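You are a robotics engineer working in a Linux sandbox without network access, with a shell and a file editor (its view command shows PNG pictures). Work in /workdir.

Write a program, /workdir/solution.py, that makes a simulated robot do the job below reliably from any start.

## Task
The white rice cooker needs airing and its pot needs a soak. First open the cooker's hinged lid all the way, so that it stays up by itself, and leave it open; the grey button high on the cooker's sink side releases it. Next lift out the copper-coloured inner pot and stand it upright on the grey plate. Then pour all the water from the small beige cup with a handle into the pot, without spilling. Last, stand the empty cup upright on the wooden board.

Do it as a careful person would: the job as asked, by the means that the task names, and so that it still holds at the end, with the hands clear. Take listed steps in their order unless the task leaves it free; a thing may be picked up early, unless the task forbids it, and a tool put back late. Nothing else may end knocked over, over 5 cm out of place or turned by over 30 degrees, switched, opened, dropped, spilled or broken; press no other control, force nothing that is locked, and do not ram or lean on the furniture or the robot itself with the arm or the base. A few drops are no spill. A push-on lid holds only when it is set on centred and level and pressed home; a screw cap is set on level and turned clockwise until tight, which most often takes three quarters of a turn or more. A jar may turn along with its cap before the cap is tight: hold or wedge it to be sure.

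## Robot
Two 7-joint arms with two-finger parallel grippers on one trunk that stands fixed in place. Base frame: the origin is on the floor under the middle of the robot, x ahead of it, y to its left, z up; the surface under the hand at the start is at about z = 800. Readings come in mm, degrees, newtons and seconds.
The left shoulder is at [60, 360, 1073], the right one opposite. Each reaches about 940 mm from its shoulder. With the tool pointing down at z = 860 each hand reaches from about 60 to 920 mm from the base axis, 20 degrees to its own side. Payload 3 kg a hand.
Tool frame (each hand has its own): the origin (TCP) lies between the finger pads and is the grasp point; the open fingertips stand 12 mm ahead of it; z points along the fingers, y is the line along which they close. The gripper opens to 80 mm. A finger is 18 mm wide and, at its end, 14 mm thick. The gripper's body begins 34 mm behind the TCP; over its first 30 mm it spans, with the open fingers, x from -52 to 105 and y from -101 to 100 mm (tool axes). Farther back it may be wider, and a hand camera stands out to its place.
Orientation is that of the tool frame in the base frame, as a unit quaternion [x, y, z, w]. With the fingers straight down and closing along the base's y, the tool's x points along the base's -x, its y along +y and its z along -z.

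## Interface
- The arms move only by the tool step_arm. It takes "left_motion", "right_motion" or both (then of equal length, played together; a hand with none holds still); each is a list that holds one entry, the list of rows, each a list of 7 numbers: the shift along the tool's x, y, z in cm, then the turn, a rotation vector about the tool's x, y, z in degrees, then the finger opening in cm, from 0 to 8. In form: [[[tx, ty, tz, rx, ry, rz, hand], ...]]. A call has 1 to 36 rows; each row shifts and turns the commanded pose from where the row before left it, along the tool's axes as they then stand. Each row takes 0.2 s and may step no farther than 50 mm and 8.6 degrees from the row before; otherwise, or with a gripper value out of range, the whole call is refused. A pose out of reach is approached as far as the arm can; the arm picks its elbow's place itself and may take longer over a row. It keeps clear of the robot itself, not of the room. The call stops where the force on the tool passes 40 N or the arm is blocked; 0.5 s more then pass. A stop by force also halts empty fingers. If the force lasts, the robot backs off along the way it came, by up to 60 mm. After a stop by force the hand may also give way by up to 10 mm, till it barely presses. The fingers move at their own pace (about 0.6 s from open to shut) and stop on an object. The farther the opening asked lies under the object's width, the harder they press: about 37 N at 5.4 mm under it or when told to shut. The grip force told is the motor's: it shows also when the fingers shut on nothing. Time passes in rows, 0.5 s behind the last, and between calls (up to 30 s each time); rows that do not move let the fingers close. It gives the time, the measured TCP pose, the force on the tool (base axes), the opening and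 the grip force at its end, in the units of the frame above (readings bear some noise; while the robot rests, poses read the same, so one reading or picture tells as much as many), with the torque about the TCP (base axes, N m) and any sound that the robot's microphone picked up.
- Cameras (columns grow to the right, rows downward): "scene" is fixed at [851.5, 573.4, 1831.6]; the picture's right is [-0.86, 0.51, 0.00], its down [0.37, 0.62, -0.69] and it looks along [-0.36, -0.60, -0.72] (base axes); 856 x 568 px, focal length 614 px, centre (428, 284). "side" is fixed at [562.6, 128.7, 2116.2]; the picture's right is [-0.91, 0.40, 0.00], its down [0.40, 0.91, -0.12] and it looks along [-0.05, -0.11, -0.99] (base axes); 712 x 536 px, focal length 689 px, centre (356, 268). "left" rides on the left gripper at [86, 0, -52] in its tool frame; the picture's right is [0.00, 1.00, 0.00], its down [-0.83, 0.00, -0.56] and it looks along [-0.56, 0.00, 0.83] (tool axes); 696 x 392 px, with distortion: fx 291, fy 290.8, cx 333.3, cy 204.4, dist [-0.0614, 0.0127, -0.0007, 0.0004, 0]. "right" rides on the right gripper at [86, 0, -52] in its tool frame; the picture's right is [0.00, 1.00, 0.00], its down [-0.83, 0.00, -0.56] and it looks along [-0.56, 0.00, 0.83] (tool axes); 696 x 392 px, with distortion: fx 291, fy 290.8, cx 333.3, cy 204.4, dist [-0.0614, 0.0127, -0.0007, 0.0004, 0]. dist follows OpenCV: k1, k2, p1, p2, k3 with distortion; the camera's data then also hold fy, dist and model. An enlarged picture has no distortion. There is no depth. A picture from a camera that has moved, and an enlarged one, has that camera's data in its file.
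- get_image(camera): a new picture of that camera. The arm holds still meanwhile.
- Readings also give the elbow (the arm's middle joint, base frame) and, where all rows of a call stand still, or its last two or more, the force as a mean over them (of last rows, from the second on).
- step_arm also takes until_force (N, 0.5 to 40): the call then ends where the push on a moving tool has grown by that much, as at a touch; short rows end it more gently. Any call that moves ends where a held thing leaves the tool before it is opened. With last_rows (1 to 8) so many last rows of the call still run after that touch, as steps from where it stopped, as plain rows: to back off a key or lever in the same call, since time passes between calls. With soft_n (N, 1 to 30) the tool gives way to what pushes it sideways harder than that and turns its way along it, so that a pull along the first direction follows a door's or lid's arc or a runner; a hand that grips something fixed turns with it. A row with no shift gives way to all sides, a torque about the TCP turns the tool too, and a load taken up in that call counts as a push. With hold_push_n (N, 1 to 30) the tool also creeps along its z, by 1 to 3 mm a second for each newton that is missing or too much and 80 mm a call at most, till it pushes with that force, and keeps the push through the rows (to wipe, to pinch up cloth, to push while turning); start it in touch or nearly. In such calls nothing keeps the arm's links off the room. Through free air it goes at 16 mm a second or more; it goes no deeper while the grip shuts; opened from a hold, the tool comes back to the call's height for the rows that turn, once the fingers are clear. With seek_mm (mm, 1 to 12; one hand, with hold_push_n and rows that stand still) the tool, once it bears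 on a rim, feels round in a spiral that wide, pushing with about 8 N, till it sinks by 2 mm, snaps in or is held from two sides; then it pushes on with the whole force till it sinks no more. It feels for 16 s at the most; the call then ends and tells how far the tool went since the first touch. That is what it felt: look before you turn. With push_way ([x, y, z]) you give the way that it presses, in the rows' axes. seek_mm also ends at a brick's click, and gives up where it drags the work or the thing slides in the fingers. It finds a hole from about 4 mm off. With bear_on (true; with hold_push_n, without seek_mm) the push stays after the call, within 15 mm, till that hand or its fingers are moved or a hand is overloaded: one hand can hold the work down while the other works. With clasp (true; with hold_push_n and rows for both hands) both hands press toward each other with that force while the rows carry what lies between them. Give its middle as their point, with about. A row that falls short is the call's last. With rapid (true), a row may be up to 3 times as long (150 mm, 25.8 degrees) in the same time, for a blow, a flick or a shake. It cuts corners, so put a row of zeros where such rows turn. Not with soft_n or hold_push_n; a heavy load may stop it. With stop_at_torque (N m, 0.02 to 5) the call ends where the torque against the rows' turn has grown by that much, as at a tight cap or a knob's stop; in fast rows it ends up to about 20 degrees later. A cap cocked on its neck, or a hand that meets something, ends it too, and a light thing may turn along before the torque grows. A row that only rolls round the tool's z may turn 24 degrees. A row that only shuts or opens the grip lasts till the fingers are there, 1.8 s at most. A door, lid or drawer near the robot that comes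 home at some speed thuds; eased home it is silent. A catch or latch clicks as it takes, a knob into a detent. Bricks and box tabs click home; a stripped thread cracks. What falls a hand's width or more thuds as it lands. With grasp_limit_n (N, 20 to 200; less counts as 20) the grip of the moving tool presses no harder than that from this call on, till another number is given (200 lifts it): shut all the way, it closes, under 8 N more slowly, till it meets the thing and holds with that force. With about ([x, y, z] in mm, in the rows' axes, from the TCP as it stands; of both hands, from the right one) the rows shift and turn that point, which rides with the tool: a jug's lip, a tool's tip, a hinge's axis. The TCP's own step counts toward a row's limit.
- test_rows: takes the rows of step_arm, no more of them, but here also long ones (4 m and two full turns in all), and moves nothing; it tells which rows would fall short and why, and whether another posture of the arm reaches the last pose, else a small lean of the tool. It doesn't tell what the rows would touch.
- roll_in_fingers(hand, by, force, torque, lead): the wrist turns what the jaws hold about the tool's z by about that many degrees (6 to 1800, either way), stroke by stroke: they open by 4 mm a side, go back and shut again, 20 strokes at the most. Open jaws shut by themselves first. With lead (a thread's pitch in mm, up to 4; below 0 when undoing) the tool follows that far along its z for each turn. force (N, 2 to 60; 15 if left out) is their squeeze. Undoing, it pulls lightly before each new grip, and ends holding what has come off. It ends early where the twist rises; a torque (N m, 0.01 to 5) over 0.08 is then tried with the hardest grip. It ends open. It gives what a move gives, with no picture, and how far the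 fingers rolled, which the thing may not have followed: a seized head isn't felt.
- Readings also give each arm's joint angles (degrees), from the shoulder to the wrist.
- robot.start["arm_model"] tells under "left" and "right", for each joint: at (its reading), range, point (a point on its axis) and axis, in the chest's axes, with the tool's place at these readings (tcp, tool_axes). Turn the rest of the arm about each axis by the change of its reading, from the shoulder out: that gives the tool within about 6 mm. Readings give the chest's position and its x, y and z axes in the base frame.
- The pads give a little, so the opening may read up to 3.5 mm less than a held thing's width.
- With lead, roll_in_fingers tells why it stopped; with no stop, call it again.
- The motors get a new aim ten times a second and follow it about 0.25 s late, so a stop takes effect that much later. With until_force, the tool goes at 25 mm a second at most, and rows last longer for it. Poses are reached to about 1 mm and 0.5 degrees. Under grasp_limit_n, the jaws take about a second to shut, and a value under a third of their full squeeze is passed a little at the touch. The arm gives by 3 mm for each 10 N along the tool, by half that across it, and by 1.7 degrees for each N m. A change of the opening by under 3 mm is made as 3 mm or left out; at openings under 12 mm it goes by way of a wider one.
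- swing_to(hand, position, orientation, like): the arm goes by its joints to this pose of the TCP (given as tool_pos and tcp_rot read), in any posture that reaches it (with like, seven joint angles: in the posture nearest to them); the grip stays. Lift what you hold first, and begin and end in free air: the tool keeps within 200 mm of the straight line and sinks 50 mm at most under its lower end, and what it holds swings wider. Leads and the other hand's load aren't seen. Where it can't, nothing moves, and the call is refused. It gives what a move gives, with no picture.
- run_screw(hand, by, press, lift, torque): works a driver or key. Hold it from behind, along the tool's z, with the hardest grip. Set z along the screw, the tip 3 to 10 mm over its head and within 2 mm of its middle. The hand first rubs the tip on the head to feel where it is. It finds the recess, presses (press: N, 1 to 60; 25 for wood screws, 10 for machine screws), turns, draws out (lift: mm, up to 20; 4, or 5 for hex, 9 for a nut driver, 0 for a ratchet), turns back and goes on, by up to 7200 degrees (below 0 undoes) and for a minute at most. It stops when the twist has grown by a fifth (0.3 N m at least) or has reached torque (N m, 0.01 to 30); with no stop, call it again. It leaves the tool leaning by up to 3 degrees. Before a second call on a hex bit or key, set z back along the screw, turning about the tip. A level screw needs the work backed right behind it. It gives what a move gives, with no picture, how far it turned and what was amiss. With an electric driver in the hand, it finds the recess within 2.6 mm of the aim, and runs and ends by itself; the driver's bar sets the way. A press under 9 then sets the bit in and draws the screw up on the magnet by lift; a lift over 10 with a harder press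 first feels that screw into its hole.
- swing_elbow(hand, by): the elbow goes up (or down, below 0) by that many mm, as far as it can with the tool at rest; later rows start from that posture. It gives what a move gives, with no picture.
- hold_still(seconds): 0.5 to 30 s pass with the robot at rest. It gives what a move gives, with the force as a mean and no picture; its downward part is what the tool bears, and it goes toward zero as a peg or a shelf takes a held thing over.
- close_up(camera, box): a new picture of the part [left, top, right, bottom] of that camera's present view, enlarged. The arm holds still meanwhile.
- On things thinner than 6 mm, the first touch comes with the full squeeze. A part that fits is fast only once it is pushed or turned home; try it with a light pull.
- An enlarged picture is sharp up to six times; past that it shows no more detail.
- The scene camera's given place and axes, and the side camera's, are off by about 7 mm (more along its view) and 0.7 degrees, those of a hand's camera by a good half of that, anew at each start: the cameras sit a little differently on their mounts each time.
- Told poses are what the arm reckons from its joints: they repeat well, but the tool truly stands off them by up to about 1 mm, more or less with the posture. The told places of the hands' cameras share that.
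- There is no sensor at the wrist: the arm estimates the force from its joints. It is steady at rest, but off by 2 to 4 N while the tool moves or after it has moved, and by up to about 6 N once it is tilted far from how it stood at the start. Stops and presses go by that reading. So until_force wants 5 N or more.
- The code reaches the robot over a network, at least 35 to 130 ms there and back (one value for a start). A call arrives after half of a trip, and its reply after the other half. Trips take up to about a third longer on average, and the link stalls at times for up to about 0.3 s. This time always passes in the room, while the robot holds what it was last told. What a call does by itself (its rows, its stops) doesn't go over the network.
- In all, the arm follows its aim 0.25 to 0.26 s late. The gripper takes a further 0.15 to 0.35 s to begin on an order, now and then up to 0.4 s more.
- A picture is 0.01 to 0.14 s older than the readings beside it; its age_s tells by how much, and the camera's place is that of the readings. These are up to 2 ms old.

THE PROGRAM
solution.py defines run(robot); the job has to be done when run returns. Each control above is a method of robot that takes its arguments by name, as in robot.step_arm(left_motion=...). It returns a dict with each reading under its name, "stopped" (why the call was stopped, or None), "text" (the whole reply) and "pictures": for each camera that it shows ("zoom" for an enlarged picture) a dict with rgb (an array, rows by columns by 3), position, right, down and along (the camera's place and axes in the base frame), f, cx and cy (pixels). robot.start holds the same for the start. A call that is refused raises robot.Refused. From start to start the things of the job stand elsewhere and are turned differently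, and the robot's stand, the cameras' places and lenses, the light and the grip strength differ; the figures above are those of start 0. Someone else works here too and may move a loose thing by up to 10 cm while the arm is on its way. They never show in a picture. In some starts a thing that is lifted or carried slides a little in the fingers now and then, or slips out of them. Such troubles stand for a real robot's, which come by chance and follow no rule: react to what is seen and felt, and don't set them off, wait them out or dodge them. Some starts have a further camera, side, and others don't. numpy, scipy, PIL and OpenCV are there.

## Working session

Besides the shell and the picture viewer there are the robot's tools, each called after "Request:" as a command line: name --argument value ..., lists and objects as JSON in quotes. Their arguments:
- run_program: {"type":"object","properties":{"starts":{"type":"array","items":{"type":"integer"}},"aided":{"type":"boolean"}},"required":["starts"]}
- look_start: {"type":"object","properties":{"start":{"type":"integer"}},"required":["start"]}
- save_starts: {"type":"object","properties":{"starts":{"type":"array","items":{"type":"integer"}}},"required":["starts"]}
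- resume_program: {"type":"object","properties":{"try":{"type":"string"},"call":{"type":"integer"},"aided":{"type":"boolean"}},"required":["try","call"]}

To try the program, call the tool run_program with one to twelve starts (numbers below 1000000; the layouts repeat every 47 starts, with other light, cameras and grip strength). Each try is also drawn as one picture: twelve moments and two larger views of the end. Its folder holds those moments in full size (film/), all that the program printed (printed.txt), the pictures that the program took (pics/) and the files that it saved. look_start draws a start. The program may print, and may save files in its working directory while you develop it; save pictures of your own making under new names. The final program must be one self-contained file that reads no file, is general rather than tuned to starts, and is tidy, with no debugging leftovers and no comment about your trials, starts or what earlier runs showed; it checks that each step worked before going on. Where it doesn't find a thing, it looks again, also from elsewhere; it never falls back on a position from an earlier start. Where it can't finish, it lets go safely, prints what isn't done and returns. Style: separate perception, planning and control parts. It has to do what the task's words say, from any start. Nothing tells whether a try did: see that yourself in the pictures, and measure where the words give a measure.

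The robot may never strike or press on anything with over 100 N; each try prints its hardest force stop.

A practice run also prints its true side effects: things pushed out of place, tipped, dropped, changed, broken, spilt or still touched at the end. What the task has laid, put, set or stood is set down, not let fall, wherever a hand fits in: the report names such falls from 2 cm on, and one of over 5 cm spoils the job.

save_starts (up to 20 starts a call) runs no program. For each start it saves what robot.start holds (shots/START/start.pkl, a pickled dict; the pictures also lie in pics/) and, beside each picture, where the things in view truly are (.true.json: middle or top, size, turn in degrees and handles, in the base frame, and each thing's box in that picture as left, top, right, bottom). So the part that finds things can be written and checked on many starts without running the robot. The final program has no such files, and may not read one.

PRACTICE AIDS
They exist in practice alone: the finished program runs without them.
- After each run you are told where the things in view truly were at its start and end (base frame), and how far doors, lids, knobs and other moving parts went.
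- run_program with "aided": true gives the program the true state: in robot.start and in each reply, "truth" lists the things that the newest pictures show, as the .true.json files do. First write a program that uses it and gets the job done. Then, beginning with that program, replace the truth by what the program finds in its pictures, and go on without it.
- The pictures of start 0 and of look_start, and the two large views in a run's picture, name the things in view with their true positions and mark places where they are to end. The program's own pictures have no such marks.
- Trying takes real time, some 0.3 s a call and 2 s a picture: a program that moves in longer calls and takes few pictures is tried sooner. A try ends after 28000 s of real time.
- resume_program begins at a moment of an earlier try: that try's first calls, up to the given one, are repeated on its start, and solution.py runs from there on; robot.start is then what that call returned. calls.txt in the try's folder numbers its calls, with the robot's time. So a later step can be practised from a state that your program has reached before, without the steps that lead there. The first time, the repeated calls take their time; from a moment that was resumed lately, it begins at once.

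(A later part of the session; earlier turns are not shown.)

```bash
cd /workdir && cat mk.sh && wc -l src/*.py solution.py && awk 'length>120{print FILENAME":"FNR": "$0}' src/*.py
```

```text
#!/bin/bash
cd /workdir; cat src/a_head.py src/b_see.py src/c_plan.py src/d_ctl.py > solution.py
[ "$1" = dbg ] && cat dev/dbg.py >> solution.py
[ -n "$2" ] && { echo "FAULT = '$2'.split(',')" >> solution.py; cat dev/fault.py >> solution.py; }
python3 -c "import ast;ast.parse(open('/workdir/solution.py').read())"
   125 src/a_head.py
   495 src/b_see.py
   378 src/c_plan.py
   586 src/d_ctl.py
  1584 solution.py
  3168 total
src/b_see.py:404:     scores = (beige(view.colours(grid[:, None] + ring)) - 0.5 * beige(view.colours(grid[:, None] + outside))).mean(axis=1)
src/b_see.py:491:         options.append((match[row, column], Board(places[row, column], yaw), (wood[window] * inside).sum() / inside.sum(),
src/d_ctl.py:499:         pot = find(self.past_cup(view)) or self.look_at(self.left, self.pot.rim, 400, find, range(60, 150, 20), (40, 50))
```

```bash
cd /workdir && cat src/a_head.py src/b_see.py | head -420
```

```text
"""Open the rice cooker, stand its pot on the plate, pour the cup into it, stand the cup on the board.

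Lengths are in mm and angles in degrees, in the base frame unless said otherwise.
"""
import copy
from collections import Counter, namedtuple
from contextlib import suppress

import cv2
import numpy as np
from scipy.optimize import least_squares
from scipy.spatial.transform import Rotation, Slerp

# ======================================================================================
# Sizes of the things and of the hand
# ======================================================================================
COUNTER_Z = 800.0
COOKER_REGION = np.array([790.0, 70.0, 1030.0])     # middle of the counter's back part, at the lid's height
LID_HALF = (119.0, 142.0)       # half the lid's width and half its length
HINGE = (0.0, -128.0, 991.0)    # across the cooker, toward its front, height
LID_OPEN, LID_FACE_Z, LID_RING_R = 86.0, 989.0, 101.5
BUTTON_Z, BUTTON_OUT, BUTTON_TRAVEL = 963.0, 149.5, 5.0
DECK_Z = 989.0                  # top of the cooker's body
SEATED_RIM_Z = 986.0            # the pot's rim while the pot is in the cooker
POT_R, POT_MOUTH_R, POT_HEIGHT = 100.5, 88.5, 120.0
STANDING_RIM_Z = 930.0          # the pot's rim while the pot is on the plate
PLATE_R, PLATE_Z = 99.5, 820.0
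CUP_R, CUP_MOUTH_R, CUP_FOOT_R, CUP_HEIGHT, HANDLE_R = 35.0, 31.5, 30.0, 68.0, 65.0
HANDLE_LOOP = np.array([[35, -3], [55, -6], [HANDLE_R, -20], [HANDLE_R, -42], [55, -58], [31, -62]])   # out, up
BOARD_SIZE, BOARD_Z = (270.0, 115.0), 812.0

FINGERTIP = 12.0
CAMERA_PLACE = np.array([86.3, 0.0, -52.3])                     # in the tool frame
CAMERA_AXES = np.array([[0.0, -0.8269, -0.5624],                # columns: right, down, along
                        [1.0, 0.0, 0.0],
                        [0.0, -0.5624, 0.8269]])

UP = np.array([0.0, 0.0, 1.0])


class Trouble(Exception):
    """A step did not work."""


class NoWay(Trouble):
    """An arm cannot get to where it is needed; it has not moved."""


# ======================================================================================
# Geometry
# ======================================================================================
Pose = namedtuple("Pose", "p R")


def unit(v):
    v = np.asarray(v, float)
    return v / np.linalg.norm(v, axis=-1, keepdims=True)


def heading(angle):
    """The level unit vector (or vectors) at this angle from the base's x."""
    a = np.radians(angle)
    return np.stack([np.cos(a), np.sin(a), np.zeros_like(a)], axis=-1)


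def bearing(v):
    return np.degrees(np.arctan2(v[..., 1], v[..., 0]))


def wrap(angle):
    return (angle + 180.0) % 360.0 - 180.0


def at_height(p, z):
    return np.array([p[0], p[1], z], float)


def level_distance(a, b):
    return float(np.hypot(a[0] - b[0], a[1] - b[1]))


def turn(axis, angle):
    return Rotation.from_rotvec(unit(axis) * np.radians(angle)).as_matrix()


def angle_between(a, b):
    return float(np.degrees(np.arctan2(np.linalg.norm(np.cross(a, b)), np.dot(a, b))))


def swing(a, b):
    """The smallest rotation that takes direction a to direction b."""
    angle = angle_between(a, b)
    return turn(np.cross(a, b), angle) if angle > 1e-4 else np.eye(3)


def frame(z, x_towards):
    z = unit(z)
    x = unit(x_towards - z * np.dot(x_towards, z))
    return np.column_stack([x, np.cross(z, x), z])


def box_points(x, y, z):
    return np.stack(np.meshgrid(x, y, z), axis=-1).reshape(-1, 3)


def shifted(pose, by):
    return Pose(pose.p + by, pose.R)


def turned(pose, pivot, rotation):
    return Pose(pivot + rotation @ (pose.p - pivot), rotation @ pose.R)


def pose_gap(a, b):
    """Distance and angle between two poses."""
    return np.linalg.norm(a.p - b.p), np.degrees(Rotation.from_matrix(a.R.T @ b.R).magnitude())


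def sight_gap(eye, target, balls):
    """How far the line from eye to target passes by the nearest of the balls (x, y, z, radius)."""
    balls, line = np.array(balls), target - eye
    along = np.clip((balls[:, :3] - eye) @ line / (line @ line), 0, 1)
    return (np.linalg.norm(eye + along[:, None] * line - balls[:, :3], axis=1) - balls[:, 3]).min()


# ======================================================================================
# Perception
# ======================================================================================
Outline = namedtuple("Outline", "points tangents")
Lens = namedtuple("Lens", "cast shift turn")         # a hand camera's colour cast and mount error
Cooker = namedtuple("Cooker", "centre front open", defaults=[False])     # front: the button's bearing
Pot = namedtuple("Pot", "rim axis")
Cup = namedtuple("Cup", "rim handle")                # handle: its bearing
Board = namedtuple("Board", "centre along")          # along: the bearing of its length
MOVED_REACH = 130.0                                  # how far round its last place a thing is looked for


def circle(centre, radius, count=72, axis=UP):
    around = np.arange(count) * 360.0 / count
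    tilt = swing(UP, axis)
    return Outline(centre + radius * heading(around) @ tilt.T, heading(around + 90) @ tilt.T)


def segments(ends, count=8):
    steps = np.linspace(0.12, 0.88, count)[:, None]
    ends = np.asarray(ends, float)
    return Outline(np.vstack([a + steps * (b - a) for a, b in ends]),
                   np.repeat(unit(ends[:, 1] - ends[:, 0]), count, axis=0))


def joined(*outlines):
    return Outline(*(np.vstack(part) for part in zip(*outlines)))


class View:
    """A picture, as brightness, yellowness and redness, with its camera's corrected place."""

    def __init__(self, picture, lens=None):
        told = np.column_stack([picture["right"], picture["down"], picture["along"]])
        self.place = np.asarray(picture["position"], float)
        self.axes = told
        if lens:
            self.place = self.place + told @ lens.shift
            self.axes = told @ lens.turn
        self.focal = np.array([picture["f"], picture.get("fy", picture["f"])], float)
        self.middle = np.array([picture["cx"], picture["cy"]], float)
        self.distortion = np.asarray(picture.get("dist", np.zeros(5)), float)
        rgb = cv2.GaussianBlur(np.asarray(picture["rgb"], np.float32), (0, 0), 0.8)
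        red, green, blue = np.log(rgb + 12).transpose(2, 0, 1)
        self.colour = np.dstack([(red + green + blue) / 3, (red + green) / 2 - blue, red - green])
        self.size = np.array(rgb.shape[1::-1])
        self.cast = lens.cast if lens else self._cast()
        self.colour -= self.cast

    def _cast(self):
        """The colour that white things have in this picture."""
        pixels = self.colour.reshape(-1, 3)
        bright = pixels[pixels[:, 0] > np.percentile(pixels[:, 0], 75)]
        cast = np.median(bright, axis=0)
        for spread in (0.2, 0.1, 0.06):
            near = np.abs(bright[:, 1:] - cast[1:]).max(axis=1) < spread
            cast = np.median(bright[near], axis=0) if near.any() else cast
        return cast

    def project(self, points):
        """Pixels of points; NaN for those that lie behind the camera or far to its side."""
        local = (points - self.place) @ self.axes
        depth = np.where(local[..., 2] > 0.5 * np.hypot(local[..., 0], local[..., 1]), local[..., 2], np.nan)
        x, y = local[..., 0] / depth, local[..., 1] / depth
        k1, k2, p1, p2, k3 = self.distortion
        r2 = x * x + y * y
        radial = 1 + r2 * (k1 + r2 * (k2 + r2 * k3))
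        bent = np.stack([x * radial + 2 * p1 * x * y + p2 * (r2 + 2 * x * x),
                         y * radial + 2 * p2 * x * y + p1 * (r2 + 2 * y * y)], axis=-1)
        return bent * self.focal + self.middle

    def sample(self, pixels):
        """Colours at pixels; NaN outside the picture."""
        flat = np.nan_to_num(pixels, nan=-9.0).astype(np.float32).reshape(-1, 2)
        grid = np.pad(flat, ((0, -len(flat) % 1024), (0, 0))).reshape(-1, 1024, 2)
        colours = cv2.remap(self.colour, grid, None, cv2.INTER_LINEAR, borderValue=(np.nan,) * 3)
        return colours.reshape(-1, 3)[:len(flat)].reshape(*pixels.shape[:-1], 3)

    def colours(self, points):
        return self.sample(self.project(points))

    def shows(self, points):
        return np.isfinite(self.colours(points)[..., 0])

    def without(self, *bodies):
        """This view, blank where convex bodies (each given by points on it) stand in the way."""
        view = copy.copy(self)
        view.colour = self.colour.copy()
        for pixels in map(self.project, bodies):
            pixels = pixels[np.isfinite(pixels).all(axis=1)]
            if len(pixels) > 2:
                cv2.fillConvexPoly(view.colour, cv2.convexHull(np.int32(pixels)), (np.nan,) * 3)
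        return view

    def normals(self, outline):
        """Pixels of an outline and its normals there; outward for a circle seen from above."""
        pixels = self.project(outline.points)
        along = unit(self.project(outline.points + 0.5 * outline.tangents) - pixels)
        return pixels, np.stack([-along[..., 1], along[..., 0]], axis=-1)

    def contrast(self, pixels, normals, sign=0):
        """Colour step across edges; with a sign, only brightness that rises (or falls) outward."""
        step = np.nan_to_num(self.sample(pixels + 1.2 * normals) - self.sample(pixels - 1.2 * normals))
        if np.any(sign):
            return np.maximum(sign * step[..., 0], 0)
        return np.sqrt((step ** 2) @ np.array([1.0, 2.0, 2.0], np.float32))


def level_grid(centre, reach, step):
    """Points (rows along x, columns along y) on the level of centre."""
    reach_x, reach_y = np.broadcast_to(reach, 2)
    x, y = np.meshgrid(np.arange(-reach_x, reach_x + 0.1, step), np.arange(-reach_y, reach_y + 0.1, step),
                       indexing="ij")
    return centre + np.stack([x, y, np.zeros_like(x)], axis=-1)


def edge_scores(view, outline, shifts, full, sign=0):
    """For each shift of the outline, the share of it that lies on edges with a contrast of full."""
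    shifts = shifts.reshape(-1, 1, 3)
    scores = [np.minimum(view.contrast(*view.normals(Outline(outline.points + part, outline.tangents)), sign),
                         full).mean(axis=1) / full
              for part in np.array_split(shifts, 1 + len(shifts) // 2000)]
    return np.concatenate(scores)


def best_shift(view, outline, shifts, full, sign=0):
    scores = edge_scores(view, outline, shifts, full, sign)
    return shifts.reshape(-1, 3)[np.argmax(scores)], float(scores.max())


def fit_outline(view, shape, guess, spread, reaches, full, sign=0):
    """Fit shape(parameters) to the picture's edges, looking ever less far (pixels) beside it.

    Gives the parameters and the share of the outline that then lies on an edge.
    """
    guess = np.asarray(guess, float)
    found = guess
    for reach in reaches:
        pixels, normals = view.normals(shape(found))
        offsets = np.arange(-reach, reach + 0.01, 0.25)[:, None, None]
        profile = view.contrast(pixels + offsets * normals, normals, sign)
        peak, strength = profile.argmax(axis=0), profile.max(axis=0)
        seen = (strength > 0.3 * full) & (peak > 0) & (peak < len(offsets) - 1)
        if seen.sum() < 8:
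            return found, 0.0
        edge = (pixels + offsets[peak, 0] * normals)[seen]
        weight = np.minimum(strength[seen] / full, 1.0)

        def misfit(values):
            gap = np.nan_to_num(((view.project(shape(values).points[seen]) - edge) * normals[seen]).sum(axis=1))
            scale = max(0.5, reach / 4)
            softened = np.sign(gap) * scale * np.sqrt(np.log1p((gap / scale) ** 2))
            return np.concatenate([weight * softened, (values - guess) / spread])

        found = least_squares(misfit, found, x_scale=spread, max_nfev=25).x
    gap = ((view.project(shape(found).points[seen]) - edge) * normals[seen]).sum(axis=1)
    return found, float(weight[np.abs(gap) < 1.0].sum() / len(pixels))


FINGER_EDGES = np.array([            # of one finger, in the tool frame, y counted from its pad's face
    [[8.75, 8.95, 10.6], [8.75, 9.15, -4.5]],
    [[8.75, 7.5, -5.0], [-8.75, 7.8, -4.7]],
    [[-8.75, 7.8, -4.35], [-8.75, 0.5, -4.25]],
    [[8.75, 0.0, 10.55], [8.75, 9.0, 10.7]],
    [[8.75, 14.05, 10.6], [8.75, 14.25, -3.5]],
    [[8.75, 15.1, -4.0], [10.0, 26.5, -22.8]],
    [[-8.75, 7.55, -5.0], [-10.0, 14.3, -16.4]]])


def calibrate(view, opening):
    """The mount error of a hand's camera, from where its picture shows the fingers."""
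    finger = FINGER_EDGES + [0, opening / 2, 0]
    ends = (np.vstack([finger, finger * [1, -1, 1]]) - CAMERA_PLACE) @ CAMERA_AXES

    def shape(error):
        seen_from_lens = (ends - error[:3]) @ Rotation.from_rotvec(np.radians(error[3:])).as_matrix()
        return segments(view.place + seen_from_lens @ view.axes.T)

    steps = np.arange(-9, 9.1, 0.75)
    shifts = np.stack(np.meshgrid(steps, steps, np.arange(-13, 13.1, 1.3)), axis=-1) @ view.axes.T
    shift, _ = best_shift(view, shape(np.zeros(6)), shifts, 0.5)
    error, share = fit_outline(view, shape, [*(-shift @ view.axes), 0, 0, 0], [4, 4, 4, 0.1, 0.1, 0.1], (3, 2), 0.2)
    if share < 0.4:
        return None
    return Lens(view.cast, error[:3], Rotation.from_rotvec(np.radians(error[3:])).as_matrix())


def silhouette(view, points, count=80):
    """The outline that a convex body with these points on it has in a view."""
    rays = (points - view.place) @ view.axes
    flat = rays[:, :2] / np.maximum(rays[:, 2:], 1.0)
    loop = cv2.convexHull((flat * 1000).astype(np.float32), returnPoints=False).ravel()
    loop = np.append(loop, loop[0])
    run = np.concatenate([[0], np.cumsum(np.linalg.norm(np.diff(flat[loop], axis=0), axis=1))])
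    stations = np.linspace(0, run[-1], count, endpoint=False)
    on_loop = np.column_stack([np.interp(stations, run, points[loop, k]) for k in range(3)])
    piece = np.searchsorted(run, stations, side="right") - 1
    return Outline(on_loop, unit(points[loop[piece + 1]] - points[loop[piece]]))


def moved(outline, pivot, x, y, yaw):
    """An outline turned about the upright through pivot, and shifted."""
    spin = turn(UP, yaw)
    return Outline((outline.points - pivot) @ spin.T + pivot + [x, y, 0], outline.tangents @ spin.T)


def on_cooker(cooker, points):
    """Base-frame places of points given as (across, toward the front, height) on the cooker."""
    return at_height(cooker.centre, 0) + np.asarray(points, float) @ turn(UP, cooker.front - 90).T


def lid_ring(scale, z):
    around = heading(np.arange(0, 360, 5.0))[:, :2]
    ring = scale * np.array(LID_HALF) * np.sign(around) * np.abs(around) ** 0.6
    return np.column_stack([ring, np.full(len(ring), z)])


SHUT_LID = np.vstack([lid_ring(*ring) for ring in ((1.0, 992), (0.985, 1020), (0.93, 1032), (0.75, 1040))])


def find_cooker(view):
    """The shut cooker: a wide white patch with the lid's outline."""
    grid = level_grid(COOKER_REGION, (400, 600), 8)
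    colours = np.nan_to_num(view.colours(grid), nan=-1.0)
    white = np.minimum(colours[..., 0], 0.1) - 2 * np.abs(colours[..., 1:]).sum(axis=-1)
    white = cv2.blur(np.maximum(white, -0.6), (25, 21))
    guess = grid[np.unravel_index(white.argmax(), white.shape)]
    shifts = level_grid(np.zeros(3), 48, 4)
    options = []
    for front in range(42, 140, 6):                  # the sink, and so the button, is on the robot's left
        outline = silhouette(view, on_cooker(Cooker(guess, front), SHUT_LID))
        shift, score = best_shift(view, outline, shifts, 0.2)
        options.append((score, front, guess + shift))
    _, front, centre = max(options, key=lambda option: option[0])
    outline = silhouette(view, on_cooker(Cooker(centre, front), SHUT_LID))
    (x, y, yaw), share = fit_outline(view, lambda v: moved(outline, centre, *v), [0, 0, 0], [10, 10, 5], (4, 2), 0.12)
    return Cooker(at_height(centre + [x, y, 0], DECK_Z), front + yaw) if share > 0.45 else None


def find_front(view, cooker):
    """The cooker, placed exactly by its button and by the dark panel below it."""
    def outlines(front):
        here = Cooker(cooker.centre, front)
        panel = segments(on_cooker(here, [[[-48.5, 143.5, 855], [-48.5, 143.5, 930]],
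                                          [[-48.5, 143.5, 930], [48.5, 143.5, 930]],
                                          [[48.5, 143.5, 930], [48.5, 143.5, 855]]]), 14)
        button = segments(on_cooker(here, [[[-19.5, 147, 953], [-19.5, 147, 972]],
                                           [[-19.5, 144, 972.5], [19.5, 144, 972.5]],
                                           [[19.5, 147, 972], [19.5, 147, 953]],
                                           [[19.5, 149, 953], [-19.5, 149, 953]]]), 6)
        return panel, button

    shifts = level_grid(np.zeros(3), 40, 1.25)
    options = [(*best_shift(view, joined(*outlines(front)), shifts, 0.25), front)
               for front in cooker.front + np.arange(-8, 8.1, 4)]
    shift, _, front = max(options, key=lambda option: option[1])
    panel, button = outlines(front)
    pivot = on_cooker(Cooker(cooker.centre, front), [0, BUTTON_OUT, 0])
    found, share = fit_outline(view, lambda v: moved(joined(panel, button), pivot, *v), [*shift[:2], 0],
                               [5, 5, 3], (3, 2), 0.15)
    button_seen = edge_scores(view, moved(button, pivot, *found), np.zeros(3), 0.06)[0]
    if share < 0.45 or button_seen < 0.4:
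        return None
    front += found[2]
    return Cooker(at_height(pivot + [*found[:2], 0] - BUTTON_OUT * heading(front), DECK_Z), front, cooker.open)


def find_lid_angle(view, cooker):
    """How far the lid stands open, by the dark ring on its white underside; None if that is not seen."""
    hinge, play = on_cooker(cooker, HINGE), level_grid(np.zeros(3), 4, 1)
    options = []
    for angle in np.arange(40.0, 95.0):
        spin = turn(heading(cooker.front - 90), angle)
        ring = circle(hinge + spin @ (on_cooker(cooker, [0, 0, LID_FACE_Z]) - hinge), LID_RING_R, 72, -spin @ UP)
        options.append((best_shift(view, ring, play, 0.3, 1)[1], float(angle)))
    score, angle = max(options)
    return angle if score > 0.4 else None


def fit_pot(view, pot, spread, least_share=0.24):
    """The pot's rim and axis, refined from a close guess; None unless a dark mouth shows there."""
    def pose(v):
        return Pot(pot.rim + v[:3], unit(pot.axis + np.radians([*v[3:], 0])))

    found, share = fit_outline(view, lambda v: circle(pose(v).rim, POT_R, 96, pose(v).axis), np.zeros(5),
                               spread, (5, 3, 1.5), 0.3, 1)
    pot = pose(found)
    mouth = view.colours(np.vstack([circle(pot.rim, r, 36, pot.axis).points for r in (75, 92)]))[:, 0]
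    mouth = mouth[np.isfinite(mouth)]
    return pot if share > least_share and len(mouth) > 12 and np.median(mouth) < -0.8 else None


def find_resting_pot(view, near, reach):
    """The pot that stands level, with its rim at the height of near.
```

```bash
cd /workdir && sed -n 295,495p src/b_see.py
```

```text
    Less of its rim needs to show if the best match of all is just where the pot was expected.
    """
    rim = near
    for step in (2.0, 1.0):
        shift, _ = best_shift(view, circle(rim, POT_R, 48), level_grid(np.zeros(3), reach, step), 0.6, 1)
        rim, reach = rim + shift, 2 * step
    return fit_pot(view, Pot(rim, UP), [5, 5, 1, 1, 1], 0.14 if level_distance(rim, near) < 8 else 0.24)


def find_loose_pot(view, near, reach):
    """The pot, seen from above, when it may stand on the counter or askew on something low."""
    shifts = level_grid(np.zeros(3), reach, np.clip(np.max(reach) / 60, 2, 4))
    options = [(*best_shift(view, circle(at_height(near, z), POT_R, 48), shifts, 0.6, 1), z)
               for z in COUNTER_Z + POT_HEIGHT + np.arange(0, 25, 8)]
    shift, _, z = max(options, key=lambda option: option[1])
    return fit_pot(view, Pot(at_height(near + shift, z), UP), [5, 5, 5, 3, 3])


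def find_seated_pot(view, cooker, reach):
    """The pot in the cooker, seen from above: unlike the empty cooker it has a dark floor."""
    pot = find_resting_pot(view, at_height(cooker.centre, SEATED_RIM_Z), reach)
    if pot is None:
        return None
    floor = view.colours(level_grid(pot.rim - (POT_HEIGHT - 5) * UP, 45, 5))[..., 0]
    return Pot(at_height(pot.rim, SEATED_RIM_Z), UP) if np.mean(floor > -0.8) < 0.35 else None


def find_held_pot(view, pot, held_at):
    """The pot that hangs from one point of its rim, and may have swung or slid there."""
    slides = np.arange(-27, 6.1, 1.5)[:, None] * UP
    options = []
    for lean in level_grid(np.zeros(3), 18, 1.5).reshape(-1, 3):
        axis = unit(pot.axis + np.radians(lean))
        rim = held_at + swing(pot.axis, axis) @ (pot.rim - held_at)
        scores = edge_scores(view, circle(rim, POT_R, 48, axis), slides, 0.6, 1)
        scores *= 1 - (np.linalg.norm(lean) + np.abs(slides[:, 2])) / 120
        options.append((scores.max(), Pot(rim + slides[scores.argmax()], axis)))
    return fit_pot(view, max(options, key=lambda option: option[0])[1], [3, 3, 3, 3, 3])


def pot_body(pot):
    """Points on the pot's flange, and points on its bowl."""
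    flange, shoulder, foot = (circle(pot.rim - depth * pot.axis, radius, 24, pot.axis).points
                              for depth, radius in ((0, POT_R), (100, 89), (POT_HEIGHT + 2, 82)))
    return flange, np.vstack([circle(pot.rim, 92, 24, pot.axis).points, shoulder, foot])


def peaks(places, scores, count, apart):
    """The places with the best scores that lie apart from each other."""
    scores = scores.copy()
    for _ in range(count):
        place = places[scores.argmax()]
        scores[np.linalg.norm(places - place, axis=1) < apart] = -np.inf
        yield place


def greyness(view, points):
    """The share of the points in sight that have the plate's colour, in light or in shade."""
    colours = view.colours(points)
    grey = (np.abs(colours[..., 1:] + [0.02, 0.01]).max(axis=-1) < 0.08) & (colours[..., 0] < -0.15)
    return grey.sum(axis=-1) / np.maximum(np.isfinite(colours[..., 0]).sum(axis=-1), 1)


def find_plate(view, near, reach):
    """The plate's middle: a circle of its size that is smooth and grey inside, as far as it shows."""
    edge, border = (circle(np.zeros(3), PLATE_R - inset, 48) for inset in (0, 8))
    inside = np.vstack([circle(np.zeros(3), radius, count).points for radius, count in ((45, 12), (80, 24), (95, 48))])
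    grid = level_grid(at_height(near, PLATE_Z), reach, np.clip(np.max(reach) / 100, 2, 4)).reshape(-1, 3)
    scores = edge_scores(view, edge, grid, 0.2)
    best = np.argsort(-scores)[:1000]
    grid = grid[best]
    scores = (scores[best] - 0.5 * edge_scores(view, border, grid, 0.2)) * greyness(view, grid[:, None] + inside) ** 2
    options = []
    for guess in peaks(grid, scores, 6, 5):
        shift, share = fit_outline(view, lambda v: circle(guess + [*v, 0], PLATE_R), [0, 0], [5, 5], (2, 1.5), 0.12)
        options.append((share, greyness(view, guess + [*shift, 0] + inside), guess + [*shift, 0]))
    share, grey, centre = max(options, key=lambda option: option[0] * option[1] ** 2)
    return centre if share > max(0.2, 0.5 * view.shows(centre + edge.points).mean()) and grey > 0.6 else None


def find_pot_and_plate(view, pot, near):
    """A pot that was found in this view, and the plate as far as it shows beside that pot."""
    plate = None if pot is None else find_plate(view.without(*pot_body(pot)), near, MOVED_REACH)
    return None if plate is None else (pot, plate)


def beige(colours):
    """How much each colour is that of the cup, from 0 to 1."""
    brightness, yellow, red = np.moveaxis(np.nan_to_num(colours), -1, 0)
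    return np.clip((yellow - 0.02) / 0.06, 0, 1) * (yellow < 0.3) * (np.abs(red - 0.04) < 0.1) * (brightness > -1.4)


def cup_outline(view, rim):
    """Both edges of the cup's rim, and its two sides as this view shows them."""
    toward = bearing(view.place - rim)
    height = view.place[2] - rim[2]
    sight = (CUP_R + height * (CUP_R - CUP_FOOT_R) / CUP_HEIGHT) / max(level_distance(view.place, rim), 1.0)
    parts = [circle(rim, CUP_R, 48), circle(rim, CUP_MOUTH_R, 24)]
    if sight < 0.8:
        sides = heading(toward + np.degrees(np.arccos(sight)) * np.array([1, -1]))
        parts.append(segments([[rim + CUP_R * side, rim + CUP_FOOT_R * side - CUP_HEIGHT * UP] for side in sides]))
    return joined(*parts)


def find_cup(view, near, reach):
    """The upright cup whose rim is about at the height of near: a beige ring, and where its handle points."""
    grid = level_grid(near, reach, 4).reshape(-1, 3)
    ring, outside = (circle(np.zeros(3), CUP_R + out, 24).points for out in (-2.5, 16))
    scores = (beige(view.colours(grid[:, None] + ring)) - 0.5 * beige(view.colours(grid[:, None] + outside))).mean(axis=1)
    scores += 0.7 * edge_scores(view, circle(np.zeros(3), CUP_R, 24), grid, 0.15)
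    options = []
    for rim in peaks(grid, scores, 4, 40):
        for spread, step in ((24, 2.0), (3, 0.5)):
            shift, score = best_shift(view, cup_outline(view, rim), level_grid(np.zeros(3), spread, step), 0.2)
            rim = rim + shift
        options.append((score, beige(view.colours(rim + ring)).mean(), rim))
    score, colour, rim = max(options, key=lambda option: option[0] * option[1])
    return Cup(rim, find_handle(view, rim)) if score > 0.4 and colour > 0.5 else None


def find_cup_on_something(view, near, reach):
    """The upright cup, seen from close by, when it may stand on the counter or on something low."""
    cup = find_cup(view, near, reach)
    if cup is None:
        return None
    options = []
    for z in COUNTER_Z + CUP_HEIGHT + np.arange(0, 25, 2.0):
        rim = view.place + (cup.rim - view.place) * (z - view.place[2]) / (cup.rim[2] - view.place[2])
        shift, score = best_shift(view, cup_outline(view, rim), level_grid(np.zeros(3), 4, 0.5), 0.6)
        options.append((score, rim + shift))
    _, rim = max(options, key=lambda option: option[0])
    return Cup(rim, find_handle(view, rim))


def find_handle(view, rim):
    ways = np.arange(0, 360, 2.0)
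    loop = np.array([[44, -7], [50, -8], [56, -12], [60, -18], [62, -26]])
    handles = rim + heading(ways)[:, None] * loop[:, :1] + UP * loop[:, 1:]
    beside = 11 * heading(ways + 90)[:, None]
    stands_out = (2 * beige(view.colours(handles)) - beige(view.colours(handles + beside))
                  - beige(view.colours(handles - beside))).mean(axis=1)
    stands_out = sum(np.roll(stands_out, k) for k in range(-2, 3)) / 10
    return float(ways[stands_out.argmax()]) if stands_out.max() > 0.25 else None


def cup_body(cup):
    """Points on the cup's wall and, if it is known where that points, on its handle."""
    parts = [np.vstack([circle(cup.rim, CUP_R + 1, 16).points,
                        circle(cup.rim - (CUP_HEIGHT + 2) * UP, CUP_FOOT_R + 1, 16).points])]
    if cup.handle is not None:
        loop = cup.rim + HANDLE_LOOP @ [heading(cup.handle), UP]
        parts.append(np.vstack([loop + 8 * heading(cup.handle + side) for side in (90, -90)]))
    return parts


def has_slid(view, rim, yaw):
    """Whether the held cup clearly hangs a good way off where its rim should be; the fingers close across yaw."""
    wall = np.vstack([circle(rim - depth * UP, radius, 48).points
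                      for depth, radius in ((0, CUP_R), (CUP_HEIGHT - 5, CUP_FOOT_R), (CUP_HEIGHT, CUP_FOOT_R - 3))])
    slides = box_points(np.arange(-9, 10, 1.5), [-1, 0, 1], np.arange(-32, 5.0)) @ turn(UP, yaw).T
    scores, lengths = edge_scores(view, silhouette(view, wall), slides, 0.25), np.linalg.norm(slides, axis=1)
    return bool(scores[lengths > 9].max() > scores[lengths <= 6].max() + 0.1)


def holds_water(view, cup):
    """Whether a cup, seen from above, shows a pale surface where its shaded floor would be."""
    middle = view.colours(level_grid(cup.rim - 55 * UP, 9, 2))[..., 0]
    rim = view.colours(circle(cup.rim, CUP_R - 1.7).points)[:, 0]
    return bool(np.nanmedian(middle) > np.nanmedian(rim) - 0.35)


def brown(colours):
    colours = np.nan_to_num(colours)
    return (colours[..., 1] > 0.14) & (colours[..., 2] > 0.085) & (colours[..., 0] < -0.2)


def find_board(view, near, reach):
    """The board: a brown rectangle of its size, as far as it shows; where in doubt, the one nearest to near."""
    step, border = 4.0, 16.0
    span = step * np.ceil((np.hypot(*BOARD_SIZE) / 2 + border) / step)
    grid = level_grid(at_height(near, BOARD_Z), np.add(reach, span), step)
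    colours = view.colours(grid)
    seen = np.isfinite(colours[..., 0])
    wood, other = (np.float32(seen & part) for part in (brown(colours), ~brown(colours)))
    patch = level_grid(np.zeros(3), span, step)
    options = []
    for yaw in range(0, 180, 3):
        out = (np.abs(patch @ turn(UP, yaw))[..., :2] - np.array(BOARD_SIZE) / 2).max(axis=-1)
        inside, around = np.float32(out < 0), np.float32((out >= 0) & (out < border))
        match = (cv2.matchTemplate(wood - 0.6 * other, inside, cv2.TM_CCORR)
                 - 2 * cv2.matchTemplate(wood, around, cv2.TM_CCORR)) / inside.sum()
        places = grid[len(patch) // 2:, len(patch) // 2:][:match.shape[0], :match.shape[1]]
        match -= np.linalg.norm(places - at_height(near, BOARD_Z), axis=-1) / (10 * np.max(reach))
        row, column = np.unravel_index(match.argmax(), match.shape)
        window = np.s_[row:row + len(patch), column:column + len(patch)]
        options.append((match[row, column], Board(places[row, column], yaw), (wood[window] * inside).sum() / inside.sum(),
                        (other[window] * inside).sum() / inside.sum(), (wood[window] * around).sum() / around.sum()))
    _, board, on_it, missing, beside = max(options, key=lambda option: option[0])
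    return board if on_it > 0.12 and missing < 0.3 * on_it and beside < 0.15 else None
```

```bash
cd /workdir && cat src/c_plan.py
```

```text
# ======================================================================================
# Planning
# ======================================================================================
class ArmModel:
    """One arm's kinematics, for many postures at once. Joint angles are in radians."""

    def __init__(self, start, side):
        model = start["arm_model"][side]
        chest, axes = np.array(start["chest position"]), np.array(start["chest axes"])
        self.zero = np.radians(model["at"])
        self.low, self.high = np.radians(model["range"]).T
        self.points = chest + np.array(model["point"]) @ axes
        self.axes = unit(np.array(model["axis"]) @ axes)
        tool_axes = np.array(model["tool_axes"]) @ axes
        self.tool = Pose(chest + np.array(model["tcp"]) @ axes, frame(tool_axes[2], tool_axes[0]))
        self.shoulder = self.points[0]

    def forward(self, q):
        """Tool poses, and each joint's point and axis."""
        R, t = np.eye(3)[None].repeat(len(q), axis=0), np.zeros((len(q), 3))
        points, axes = [], []
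        for point, axis, angle in zip(self.points, self.axes, (q - self.zero).T):
            points.append(R @ point + t)
            axes.append(R @ axis)
            cross = np.cross(np.eye(3), axis)
            angle = angle[:, None, None]
            R = R @ (np.eye(3) + np.sin(angle) * cross + (1 - np.cos(angle)) * (cross @ cross))
            t = points[-1] - R @ point
        return Pose(R @ self.tool.p + t, R @ self.tool.R), np.stack(points, axis=1), np.stack(axes, axis=1)

    def solve(self, q, goal, rounds):
        """Postures near q that reach the goals, and how far they miss."""
        for _ in range(rounds + 1):
            tool, points, axes = self.forward(q)
            error = np.hstack([(goal.p - tool.p) / 300,
                               Rotation.from_matrix(goal.R @ tool.R.transpose(0, 2, 1)).as_rotvec()])
            rates = np.concatenate([np.cross(axes, tool.p[:, None] - points) / 300, axes], axis=2)
            inverse = rates @ np.linalg.inv(rates.transpose(0, 2, 1) @ rates + 1e-3 * np.eye(6))
            relax = -0.03 * (2 * (q - self.low) / (self.high - self.low) - 1) ** 9
            error_left = error - np.einsum("nj,njk->nk", relax, rates)
            step = relax + np.einsum("njk,nk->nj", inverse, error_left)
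            q = np.clip(q + step / np.maximum(1, np.abs(step).max(axis=1, keepdims=True) / 0.3), self.low, self.high)
        return q, np.linalg.norm(error, axis=1)

    def natural(self, goal):
        """Elbow-up postures that reach the goals, and how far they miss."""
        q = np.tile(np.radians([0.0, 0, 0, 100, 0, 80, -45]), (len(goal.p), 1))
        q[:, 0] = np.radians(bearing(goal.p - 200 * goal.R[..., 2] - self.shoulder)) * np.sign(self.axes[0, 2])
        tool, _, axes = self.forward(q)
        rest = Rotation.from_matrix(goal.R @ tool.R.transpose(0, 2, 1)).as_rotvec()
        q[:, 6] += (rest * axes[:, 6]).sum(axis=1)
        return self.solve(np.clip(q, self.low, self.high), goal, 25)

    def strain(self, q, miss):
        """The cost of postures: near joint limits, stretched, twisted or short of the goal."""
        room = np.degrees(np.minimum(q - self.low, self.high - q))
        near_limit = np.maximum(0, 1 - room / [35, 25, 35, 20, 35, 25, 30]) ** 2
        stretched = np.maximum(0, 1 - (np.degrees(q[:, 3]) - 27) / 30) ** 2
        twisted = 0.1 * q[:, 2] ** 2 + 0.04 * q[:, 4] ** 2
        return near_limit.sum(axis=1) + stretched + twisted + np.minimum(300 * np.maximum(0, miss - 0.004), 30)


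FINGER_POINTS = box_points([-9, 9], [-54, 0, 54], [FINGERTIP, -15])
PALM_POINTS = np.vstack([box_points([-30, 30], [-101, -50, 0, 50, 101], [-34, -95]),
                         box_points([-52], [-20, 20], [-34, -70]),
                         box_points([65, 110], [-22, 22], [-35, -85]),
                         box_points([-45, 45], [-45, 45], [-140])])
HAND_POINTS = np.vstack([FINGER_POINTS, PALM_POINTS])
LINK_R = 85.0


class Room:
    """What an arm has to keep off: the counter, things on it, its cluttered far right, the other arm."""

    def __init__(self, cylinders, corners, other_arm):
        self.cylinders = cylinders          # x, y, radius, top
        self.corners = corners              # least x, greatest y, top
        self.other_arm = other_arm          # x, y, z, radius

    def clearance(self, points):
        x, y, z = np.moveaxis(points, -1, 0)
        gap = z - COUNTER_Z
        for cx, cy, radius, top in self.cylinders:
            gap = np.minimum(gap, np.maximum(np.hypot(x - cx, y - cy) - radius, z - top))
        for front, side, top in self.corners:
            gap = np.minimum(gap, np.maximum(np.maximum(front - x, y - side), z - top))
        for ball in self.other_arm:
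            gap = np.minimum(gap, np.linalg.norm(points - ball[:3], axis=-1) - ball[3])
        return gap


def arm_balls(model, q):
    """Balls (x, y, z, radius) that cover an arm."""
    tool, points, _ = model.forward(q[None])
    shoulder, elbow, wrist, flange = points[0, [0, 3, 4, 6]]
    links = [shoulder - 170 * UP, shoulder, (shoulder + elbow) / 2, elbow, (elbow + wrist) / 2, wrist, flange]
    palm = tool.p[0] + np.array([[0, -65, -62], [0, 0, -62], [0, 65, -62], [80, 0, -60], [0, 0, -25]]) @ tool.R[0].T
    return [(*p, LINK_R) for p in links] + [(*p, 45) for p in palm]


def furnished_room(cooker, plate, pot, cup, other_arm):
    """The room with the things whose places are known; the space that the lid swings into counts as taken."""
    cylinders, corners = [(0, 0, 40, 2000)], [(650, 0, 1100)]
    if cooker:
        x, y, _ = cooker.centre
        corners = [(x - 75, y - 150, 1100), (x - 250, y - 590, 885)]
        cylinders += [(*on_cooker(cooker, [0, n, 0])[:2], 125, DECK_Z if cooker.open else 1042) for n in (-25, 25)]
        cylinders += [(*on_cooker(cooker, [u, -152, 0])[:2], 36, 1262) for u in (-85, -30, 30, 85)]
    if plate is not None:
        cylinders.append((*plate[:2], PLATE_R, PLATE_Z))
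    if pot:
        cylinders.append((*pot.rim[:2], POT_R + 2, pot.rim[2] + 2))
    if cup:
        cylinders.append((*cup.rim[:2], HANDLE_R, cup.rim[2]))
    return Room(cylinders, corners, other_arm)


def work_area(cooker):
    """The middle of the counter between robot and cooker, and how far it reaches in x and y."""
    near, far = 170.0, cooker.centre[0] - 110
    return np.array([(near + far) / 2, 0, COUNTER_Z]), ((far - near) / 2, 680)


def stacked(poses):
    return Pose(np.array([pose.p for pose in poses]), np.array([pose.R for pose in poses]))


class Planner:
    """Ranks poses and paths for one arm, from where that arm now is."""

    def __init__(self, model, joints, pose, room):
        self.model, self.joints, self.pose, self.room = model, joints, pose, room

    def _cost(self, q, miss, goal, body, margin):
        _, joints, _ = self.model.forward(q)
        hand = self.room.clearance(goal.p[:, None] + body @ goal.R.transpose(0, 2, 1)).min(axis=1)
        links = np.stack([joints[:, 3], (joints[:, 3] + joints[:, 4]) / 2, joints[:, 4]], axis=1)
        gap = np.minimum(hand, self.room.clearance(links).min(axis=1) - LINK_R)
        return self.model.strain(q, miss) + 4 * np.clip(1 - gap / margin, 0, 3) ** 2

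    def pose_costs(self, poses, body=HAND_POINTS, margin=50):
        goal = stacked(poses)
        return self._cost(*self.model.natural(goal), goal, body, margin)

    def path_costs(self, paths, body=HAND_POINTS, margin=50):
        """Costs of equally long paths that begin at the present pose."""
        q = np.tile(self.joints, (len(paths), 1))
        costs, effort = [], 0
        for stage in zip(*paths):
            goal, before = stacked(stage), q
            q, miss = self.model.solve(q, goal, 3)
            costs.append(self._cost(q, miss, goal, body, margin))
            effort += np.linalg.norm(q - before, axis=1)
        return np.max(costs, axis=0) + np.mean(costs, axis=0) + 0.5 * costs[-1] + 0.06 * effort

    def routes(self, goal, then=()):
        """Paths for the empty hand to a pose from which it can go on to further ones, the best first."""
        start = self.pose
        tilt = swing(start.R[:, 2], goal.R[:, 2])
        rest = (tilt @ start.R).T @ goal.R
        roll = np.degrees(np.arctan2(rest[1, 0], rest[0, 0]))
        lean = Rotation.from_matrix(tilt).as_rotvec()
        paths = []
        for height, back in ((0, 0), (1100, 0), (1220, 0), (1340, 0), (1220, 120), (1340, 160)):
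            a, b = (at_height(p, max(p[2], height)) for p in (start.p, goal.p))
            for twist in (roll, roll - np.copysign(360, roll)):
                across = [Pose(a + t * (b - a) - back * np.sin(np.pi * t) * heading(0),
                               Rotation.from_rotvec(t * lean).as_matrix() @ start.R @ turn(UP, t * twist))
                          for t in np.linspace(0, 1, 19)]
                paths.append([Pose((start.p + a) / 2, start.R), *across, Pose((b + goal.p) / 2, goal.R), goal])
        return ranked(paths, self.path_costs([[*path, *then] for path in paths]))

    def looks(self, target, distance, bearings, elevations):
        """Poses from which the camera looks at the target, the best first."""
        poses, extra = [], []
        for rank, elevation in enumerate(elevations):
            for side in bearings:
                way = np.cos(np.radians(elevation)) * heading(side) + np.sin(np.radians(elevation)) * UP
                eye = target + distance * way
                blocked = sight_gap(eye, target, self.room.other_arm) < 20
                for roll in range(0, 360, 30):
                    poses.append(camera_pose(eye, -way, side, roll))
                    gap, angle = pose_gap(self.pose, poses[-1])
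                    extra.append(0.15 * rank + gap / 3000 + angle / 600 + 3 * blocked)
        return ranked(poses, self.pose_costs(poses) + extra)

    def carries(self, anchor, stations, yaw):
        """Paths that take a held thing's anchor through the stations and turn it about the upright."""
        corners = np.array([anchor, *stations])
        run = np.concatenate([[0], np.cumsum(np.linalg.norm(np.diff(corners, axis=0), axis=1) + 1e-6)])
        along = np.sort(np.concatenate([run[1:], np.linspace(0, run[-1], 17)[1:-1]]))
        places = np.column_stack([np.interp(along, run, corners[:, k]) for k in range(3)])
        return [[shifted(turned(self.pose, anchor, turn(UP, angle * s / run[-1])), place - anchor)
                 for s, place in zip(along, places)]
                for angle in (wrap(yaw), wrap(yaw) - np.copysign(360, wrap(yaw)))]


def ranked(options, costs):
    return [options[k] for k in np.argsort(costs)]


def camera_pose(place, along, top, roll=0):
    """The tool pose that puts the camera at place; unrolled, its picture's top is toward that bearing."""
    down = frame(along, -heading(top))[:, 0]
    axes = np.column_stack([np.cross(down, along), down, along]) @ turn(UP, roll + 1e-9)
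    R = axes @ CAMERA_AXES.T
    R = frame(R[:, 2], R[:, 0])
    return Pose(place - R @ CAMERA_PLACE, R)


def survey_pose(side):
    """High over its side of the counter, with the camera straight down."""
    return camera_pose(np.array([410.0, 260.0 if side == "left" else -260.0, 1400.0]), -UP, 180)


def pitched(toward, pitch):
    return np.cos(np.radians(pitch)) * heading(toward) - np.sin(np.radians(pitch)) * UP


def front_view_pose(cooker, aside=0):
    return Pose(on_cooker(cooker, [aside, 300, 1050]), frame(pitched(cooker.front + 180, 20), UP))


def button_pose(cooker, gap):
    """The shut fingertips at this distance before the button."""
    R = frame(pitched(cooker.front + 180, 10), UP)
    return Pose(on_cooker(cooker, [0, BUTTON_OUT + gap, BUTTON_Z]) - FINGERTIP * R[:, 2], R)


def rim_pose(pot, side, radius, height):
    """The fingers astride the pot's rim at that bearing from its middle, along the pot's axis."""
    tilt = swing(UP, pot.axis)
    return Pose(pot.rim + tilt @ (radius * heading(side) + height * UP), tilt @ frame(-UP, heading(side - 90)))


def flange_pose(pot, side, radius, height):
    """The fingers above and below the pot's flange, coming from that bearing."""
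    place = pot.rim + swing(UP, pot.axis) @ (radius * heading(side)) + height * UP
    return Pose(place, frame(pitched(side + 180, 25), heading(side - 90)))


def seated_pot(cooker):
    return Pot(at_height(cooker.centre, SEATED_RIM_Z), UP)


def handover_sides(cooker):
    """The bearings from the pot's middle at which the left and the right hand take it."""
    return cooker.front + 38, cooker.front + 109


def watch_pose(cooker):
    """Beside the cooker, where the right hand sees pot and lid and is ready to help."""
    return flange_pose(seated_pot(cooker), handover_sides(cooker)[1], 215, 115)


# The right arm reaches level under the flange only with its wrist turned over. It takes up that
# posture in free air, this far from its watch.
HELPING_POSTURE, HELPING_START = [0, 10, 35, 130, -135, 20, -145], np.array([-130.0, -120.0, 130.0])


def helping_poses(cooker, pot):
    """The right hand's way from its watch to the flange of the raised pot."""
    side = handover_sides(cooker)[1]
    return [flange_pose(pot, side, 140, 3), flange_pose(pot, side, 103, 1)]


RIM_PINCH_R, POT_RAISE = 94.5, 55.0
POT_GRIP_R, POT_GRIP_DEPTH = 91.0, 22.0
POT_CARRY_Z = 1015.0            # height of its rim


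def plan_pot_grasps(planner, pot, hover):
    """Bearings at which the hand can take the wall of a pot that stands free, the best first."""
    sides = range(0, 360, 20)
    low, high = (planner.pose_costs([rim_pose(pot, side, POT_GRIP_R, height) for side in sides], margin=20)
                 for height in (-POT_GRIP_DEPTH, hover))
    return ranked(sides, low + high)


def plan_pot_carry(planner, pot, cooker, plate):
    """Paths that bring the held pot over the plate and leave the right camera a view of it, the best first."""
    goal = at_height(plate, POT_CARRY_Z)
    if level_distance(pot.rim, cooker.centre) < 200:
        start = on_cooker(cooker, [-255, 25, pot.rim[2]])
    else:
        start = at_height(pot.rim, POT_CARRY_Z)
    stations = [start, at_height(start + 0.4 * (goal - start), POT_CARRY_Z), goal]
    paths = [path + [shifted(path[-1], (STANDING_RIM_Z + 40 - POT_CARRY_Z) * UP)]
             for yaw in range(0, 360, 15) for path in planner.carries(pot.rim, stations, yaw)]
    hides = [0.3 * max(0, np.cos(np.radians(bearing(path[-1].p - plate) + 100))) for path in paths]
    body = np.vstack([HAND_POINTS, (np.vstack(pot_body(pot))[::2] - planner.pose.p) @ planner.pose.R])
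    return [path[:-1] for path in ranked(paths, planner.path_costs(paths, body, 25) + hides)]


CUP_LEAN, CUP_GRIP_DEPTH = 30.0, 18.5
CUP_LOW_Z, CUP_HIGH_Z = 905.0, 1030.0       # heights of its rim: over the counter, over the pot


def cup_pose(rim, yaw):
    """The fingers on both sides of an upright cup, leaning toward that bearing, the camera behind."""
    R = frame(pitched(yaw, 90 - CUP_LEAN), -heading(yaw))
    return Pose(rim - CUP_GRIP_DEPTH * UP - 3 * R[:, 2], R)


def cup_in_hand(pose):
    """Where a cup's rim is in a hand that took it by cup_pose, and that hand's yaw."""
    grip = cup_pose(np.zeros(3), 0)
    return pose.p - pose.R @ grip.R.T @ grip.p, float(bearing(pose.R[:, 1]) - 90)


def plan_cup_grasps(planner, cup, hover):
    """Yaws at which the hand can take the cup without meeting its handle, the best first."""
    off_handle = [sign * angle for sign in (1, -1) for angle in (0, 12, 24, 36, 48, 132, 144, 156, 168, 180)]
    yaws = [cup.handle + angle for angle in off_handle]
    extra = [0.25 * (abs(angle) < 30) + 0.1 * (40 < abs(angle) < 140) for angle in off_handle]
    low, high = (planner.pose_costs([cup_pose(cup.rim + lift * UP, yaw) for yaw in yaws], margin=20)
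                 for lift in (0, hover))
    return ranked(yaws, low + high + extra)


POUR_TILTS = np.arange(0.0, 111.0, 10.0)
Pour = namedtuple("Pour", "carry tipping yaw toward offset")


def tipping(pot, offset, yaw, toward, handle):
    """Poses that tip the held cup toward a bearing, its lip as low over the pot's mouth as is safe."""
    upright = cup_pose(-CUP_R * heading(toward), yaw)          # its lip lies on the origin
    lip = offset + 15 * heading(toward)
    cup = (np.vstack(cup_body(Cup(-CUP_R * heading(toward), yaw + handle))) - upright.p) @ upright.R
    poses = []
    for tilt in POUR_TILTS:
        pose = shifted(turned(upright, np.zeros(3), turn(heading(toward + 90), tilt)), lip)
        x, y, z = (pose.p + cup @ pose.R.T).T
        may_dip = 2.5 * np.maximum(0, POT_MOUTH_R - 20 - np.hypot(x, y))
        rise = max(25, (14 - may_dip - z).max(), 22 - (pose.p + PALM_POINTS @ pose.R.T)[:, 2].min())
        poses.append(shifted(pose, pot.rim + rise * UP))
    return poses


def cup_stations(start, goal, pot):
    """The way of the held cup's rim: low over the counter, and high where the hand is near the pot."""
    ends = np.linspace(start, goal, 40)
    gaps = np.hypot(*(ends - pot.rim)[:, :2].T)
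    heights = np.interp(gaps, [240, 340], [CUP_HIGH_Z, CUP_LOW_Z])
    bends = np.flatnonzero(np.diff((gaps > 240) + 0.5 * (gaps > 340))) + 1
    return [at_height(ends[k], heights[k]) for k in (0, *bends, -1)]


def plan_pours(planner, pot, handle):
    """Ways to bring the held cup over the pot and tip it out, the best first."""
    rim, held_yaw = cup_in_hand(planner.pose)
    nearer = heading(bearing(planner.model.shoulder - pot.rim))
    stations = cup_stations(rim, pot.rim, pot)
    pours, extra = [], []
    for yaw in range(0, 360, 20):
        for aside, offset in ((0, 0), (40, 0), (-40, 0), (40, 25), (-40, 25)):
            poses = tipping(pot, offset * nearer, yaw, yaw + aside, handle)
            above = at_height(cup_in_hand(poses[0])[0], CUP_HIGH_Z)
            for carry in planner.carries(rim, [*stations[:-1], above], yaw - held_yaw):
                pours.append(Pour(carry, poses, yaw, yaw + aside, offset * nearer))
                extra.append(0.4 * bool(aside) + 0.6 * bool(offset))
    return ranked(pours, planner.path_costs([pour.carry + pour.tipping for pour in pours], PALM_POINTS, 20) + extra)


def spot_on_board(board, near):
    """The place on the board's middle line, well short of its ends, that is nearest to near."""
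    along = heading(board.along)
    return board.centre + np.clip((near - board.centre) @ along, -60, 60) * along


def plan_cup_carry(planner, pot, rim):
    """Paths that bring the held cup upright over the place where its rim is to be, the best first."""
    start, _ = cup_in_hand(planner.pose)
    stations = cup_stations(start, rim, pot)
    paths = [path + [shifted(path[-1], rim - stations[-1])]
             for yaw in range(0, 360, 15) for path in planner.carries(start, stations, yaw)]
    return [path[:-1] for path in ranked(paths, planner.path_costs(paths, margin=30))]
```

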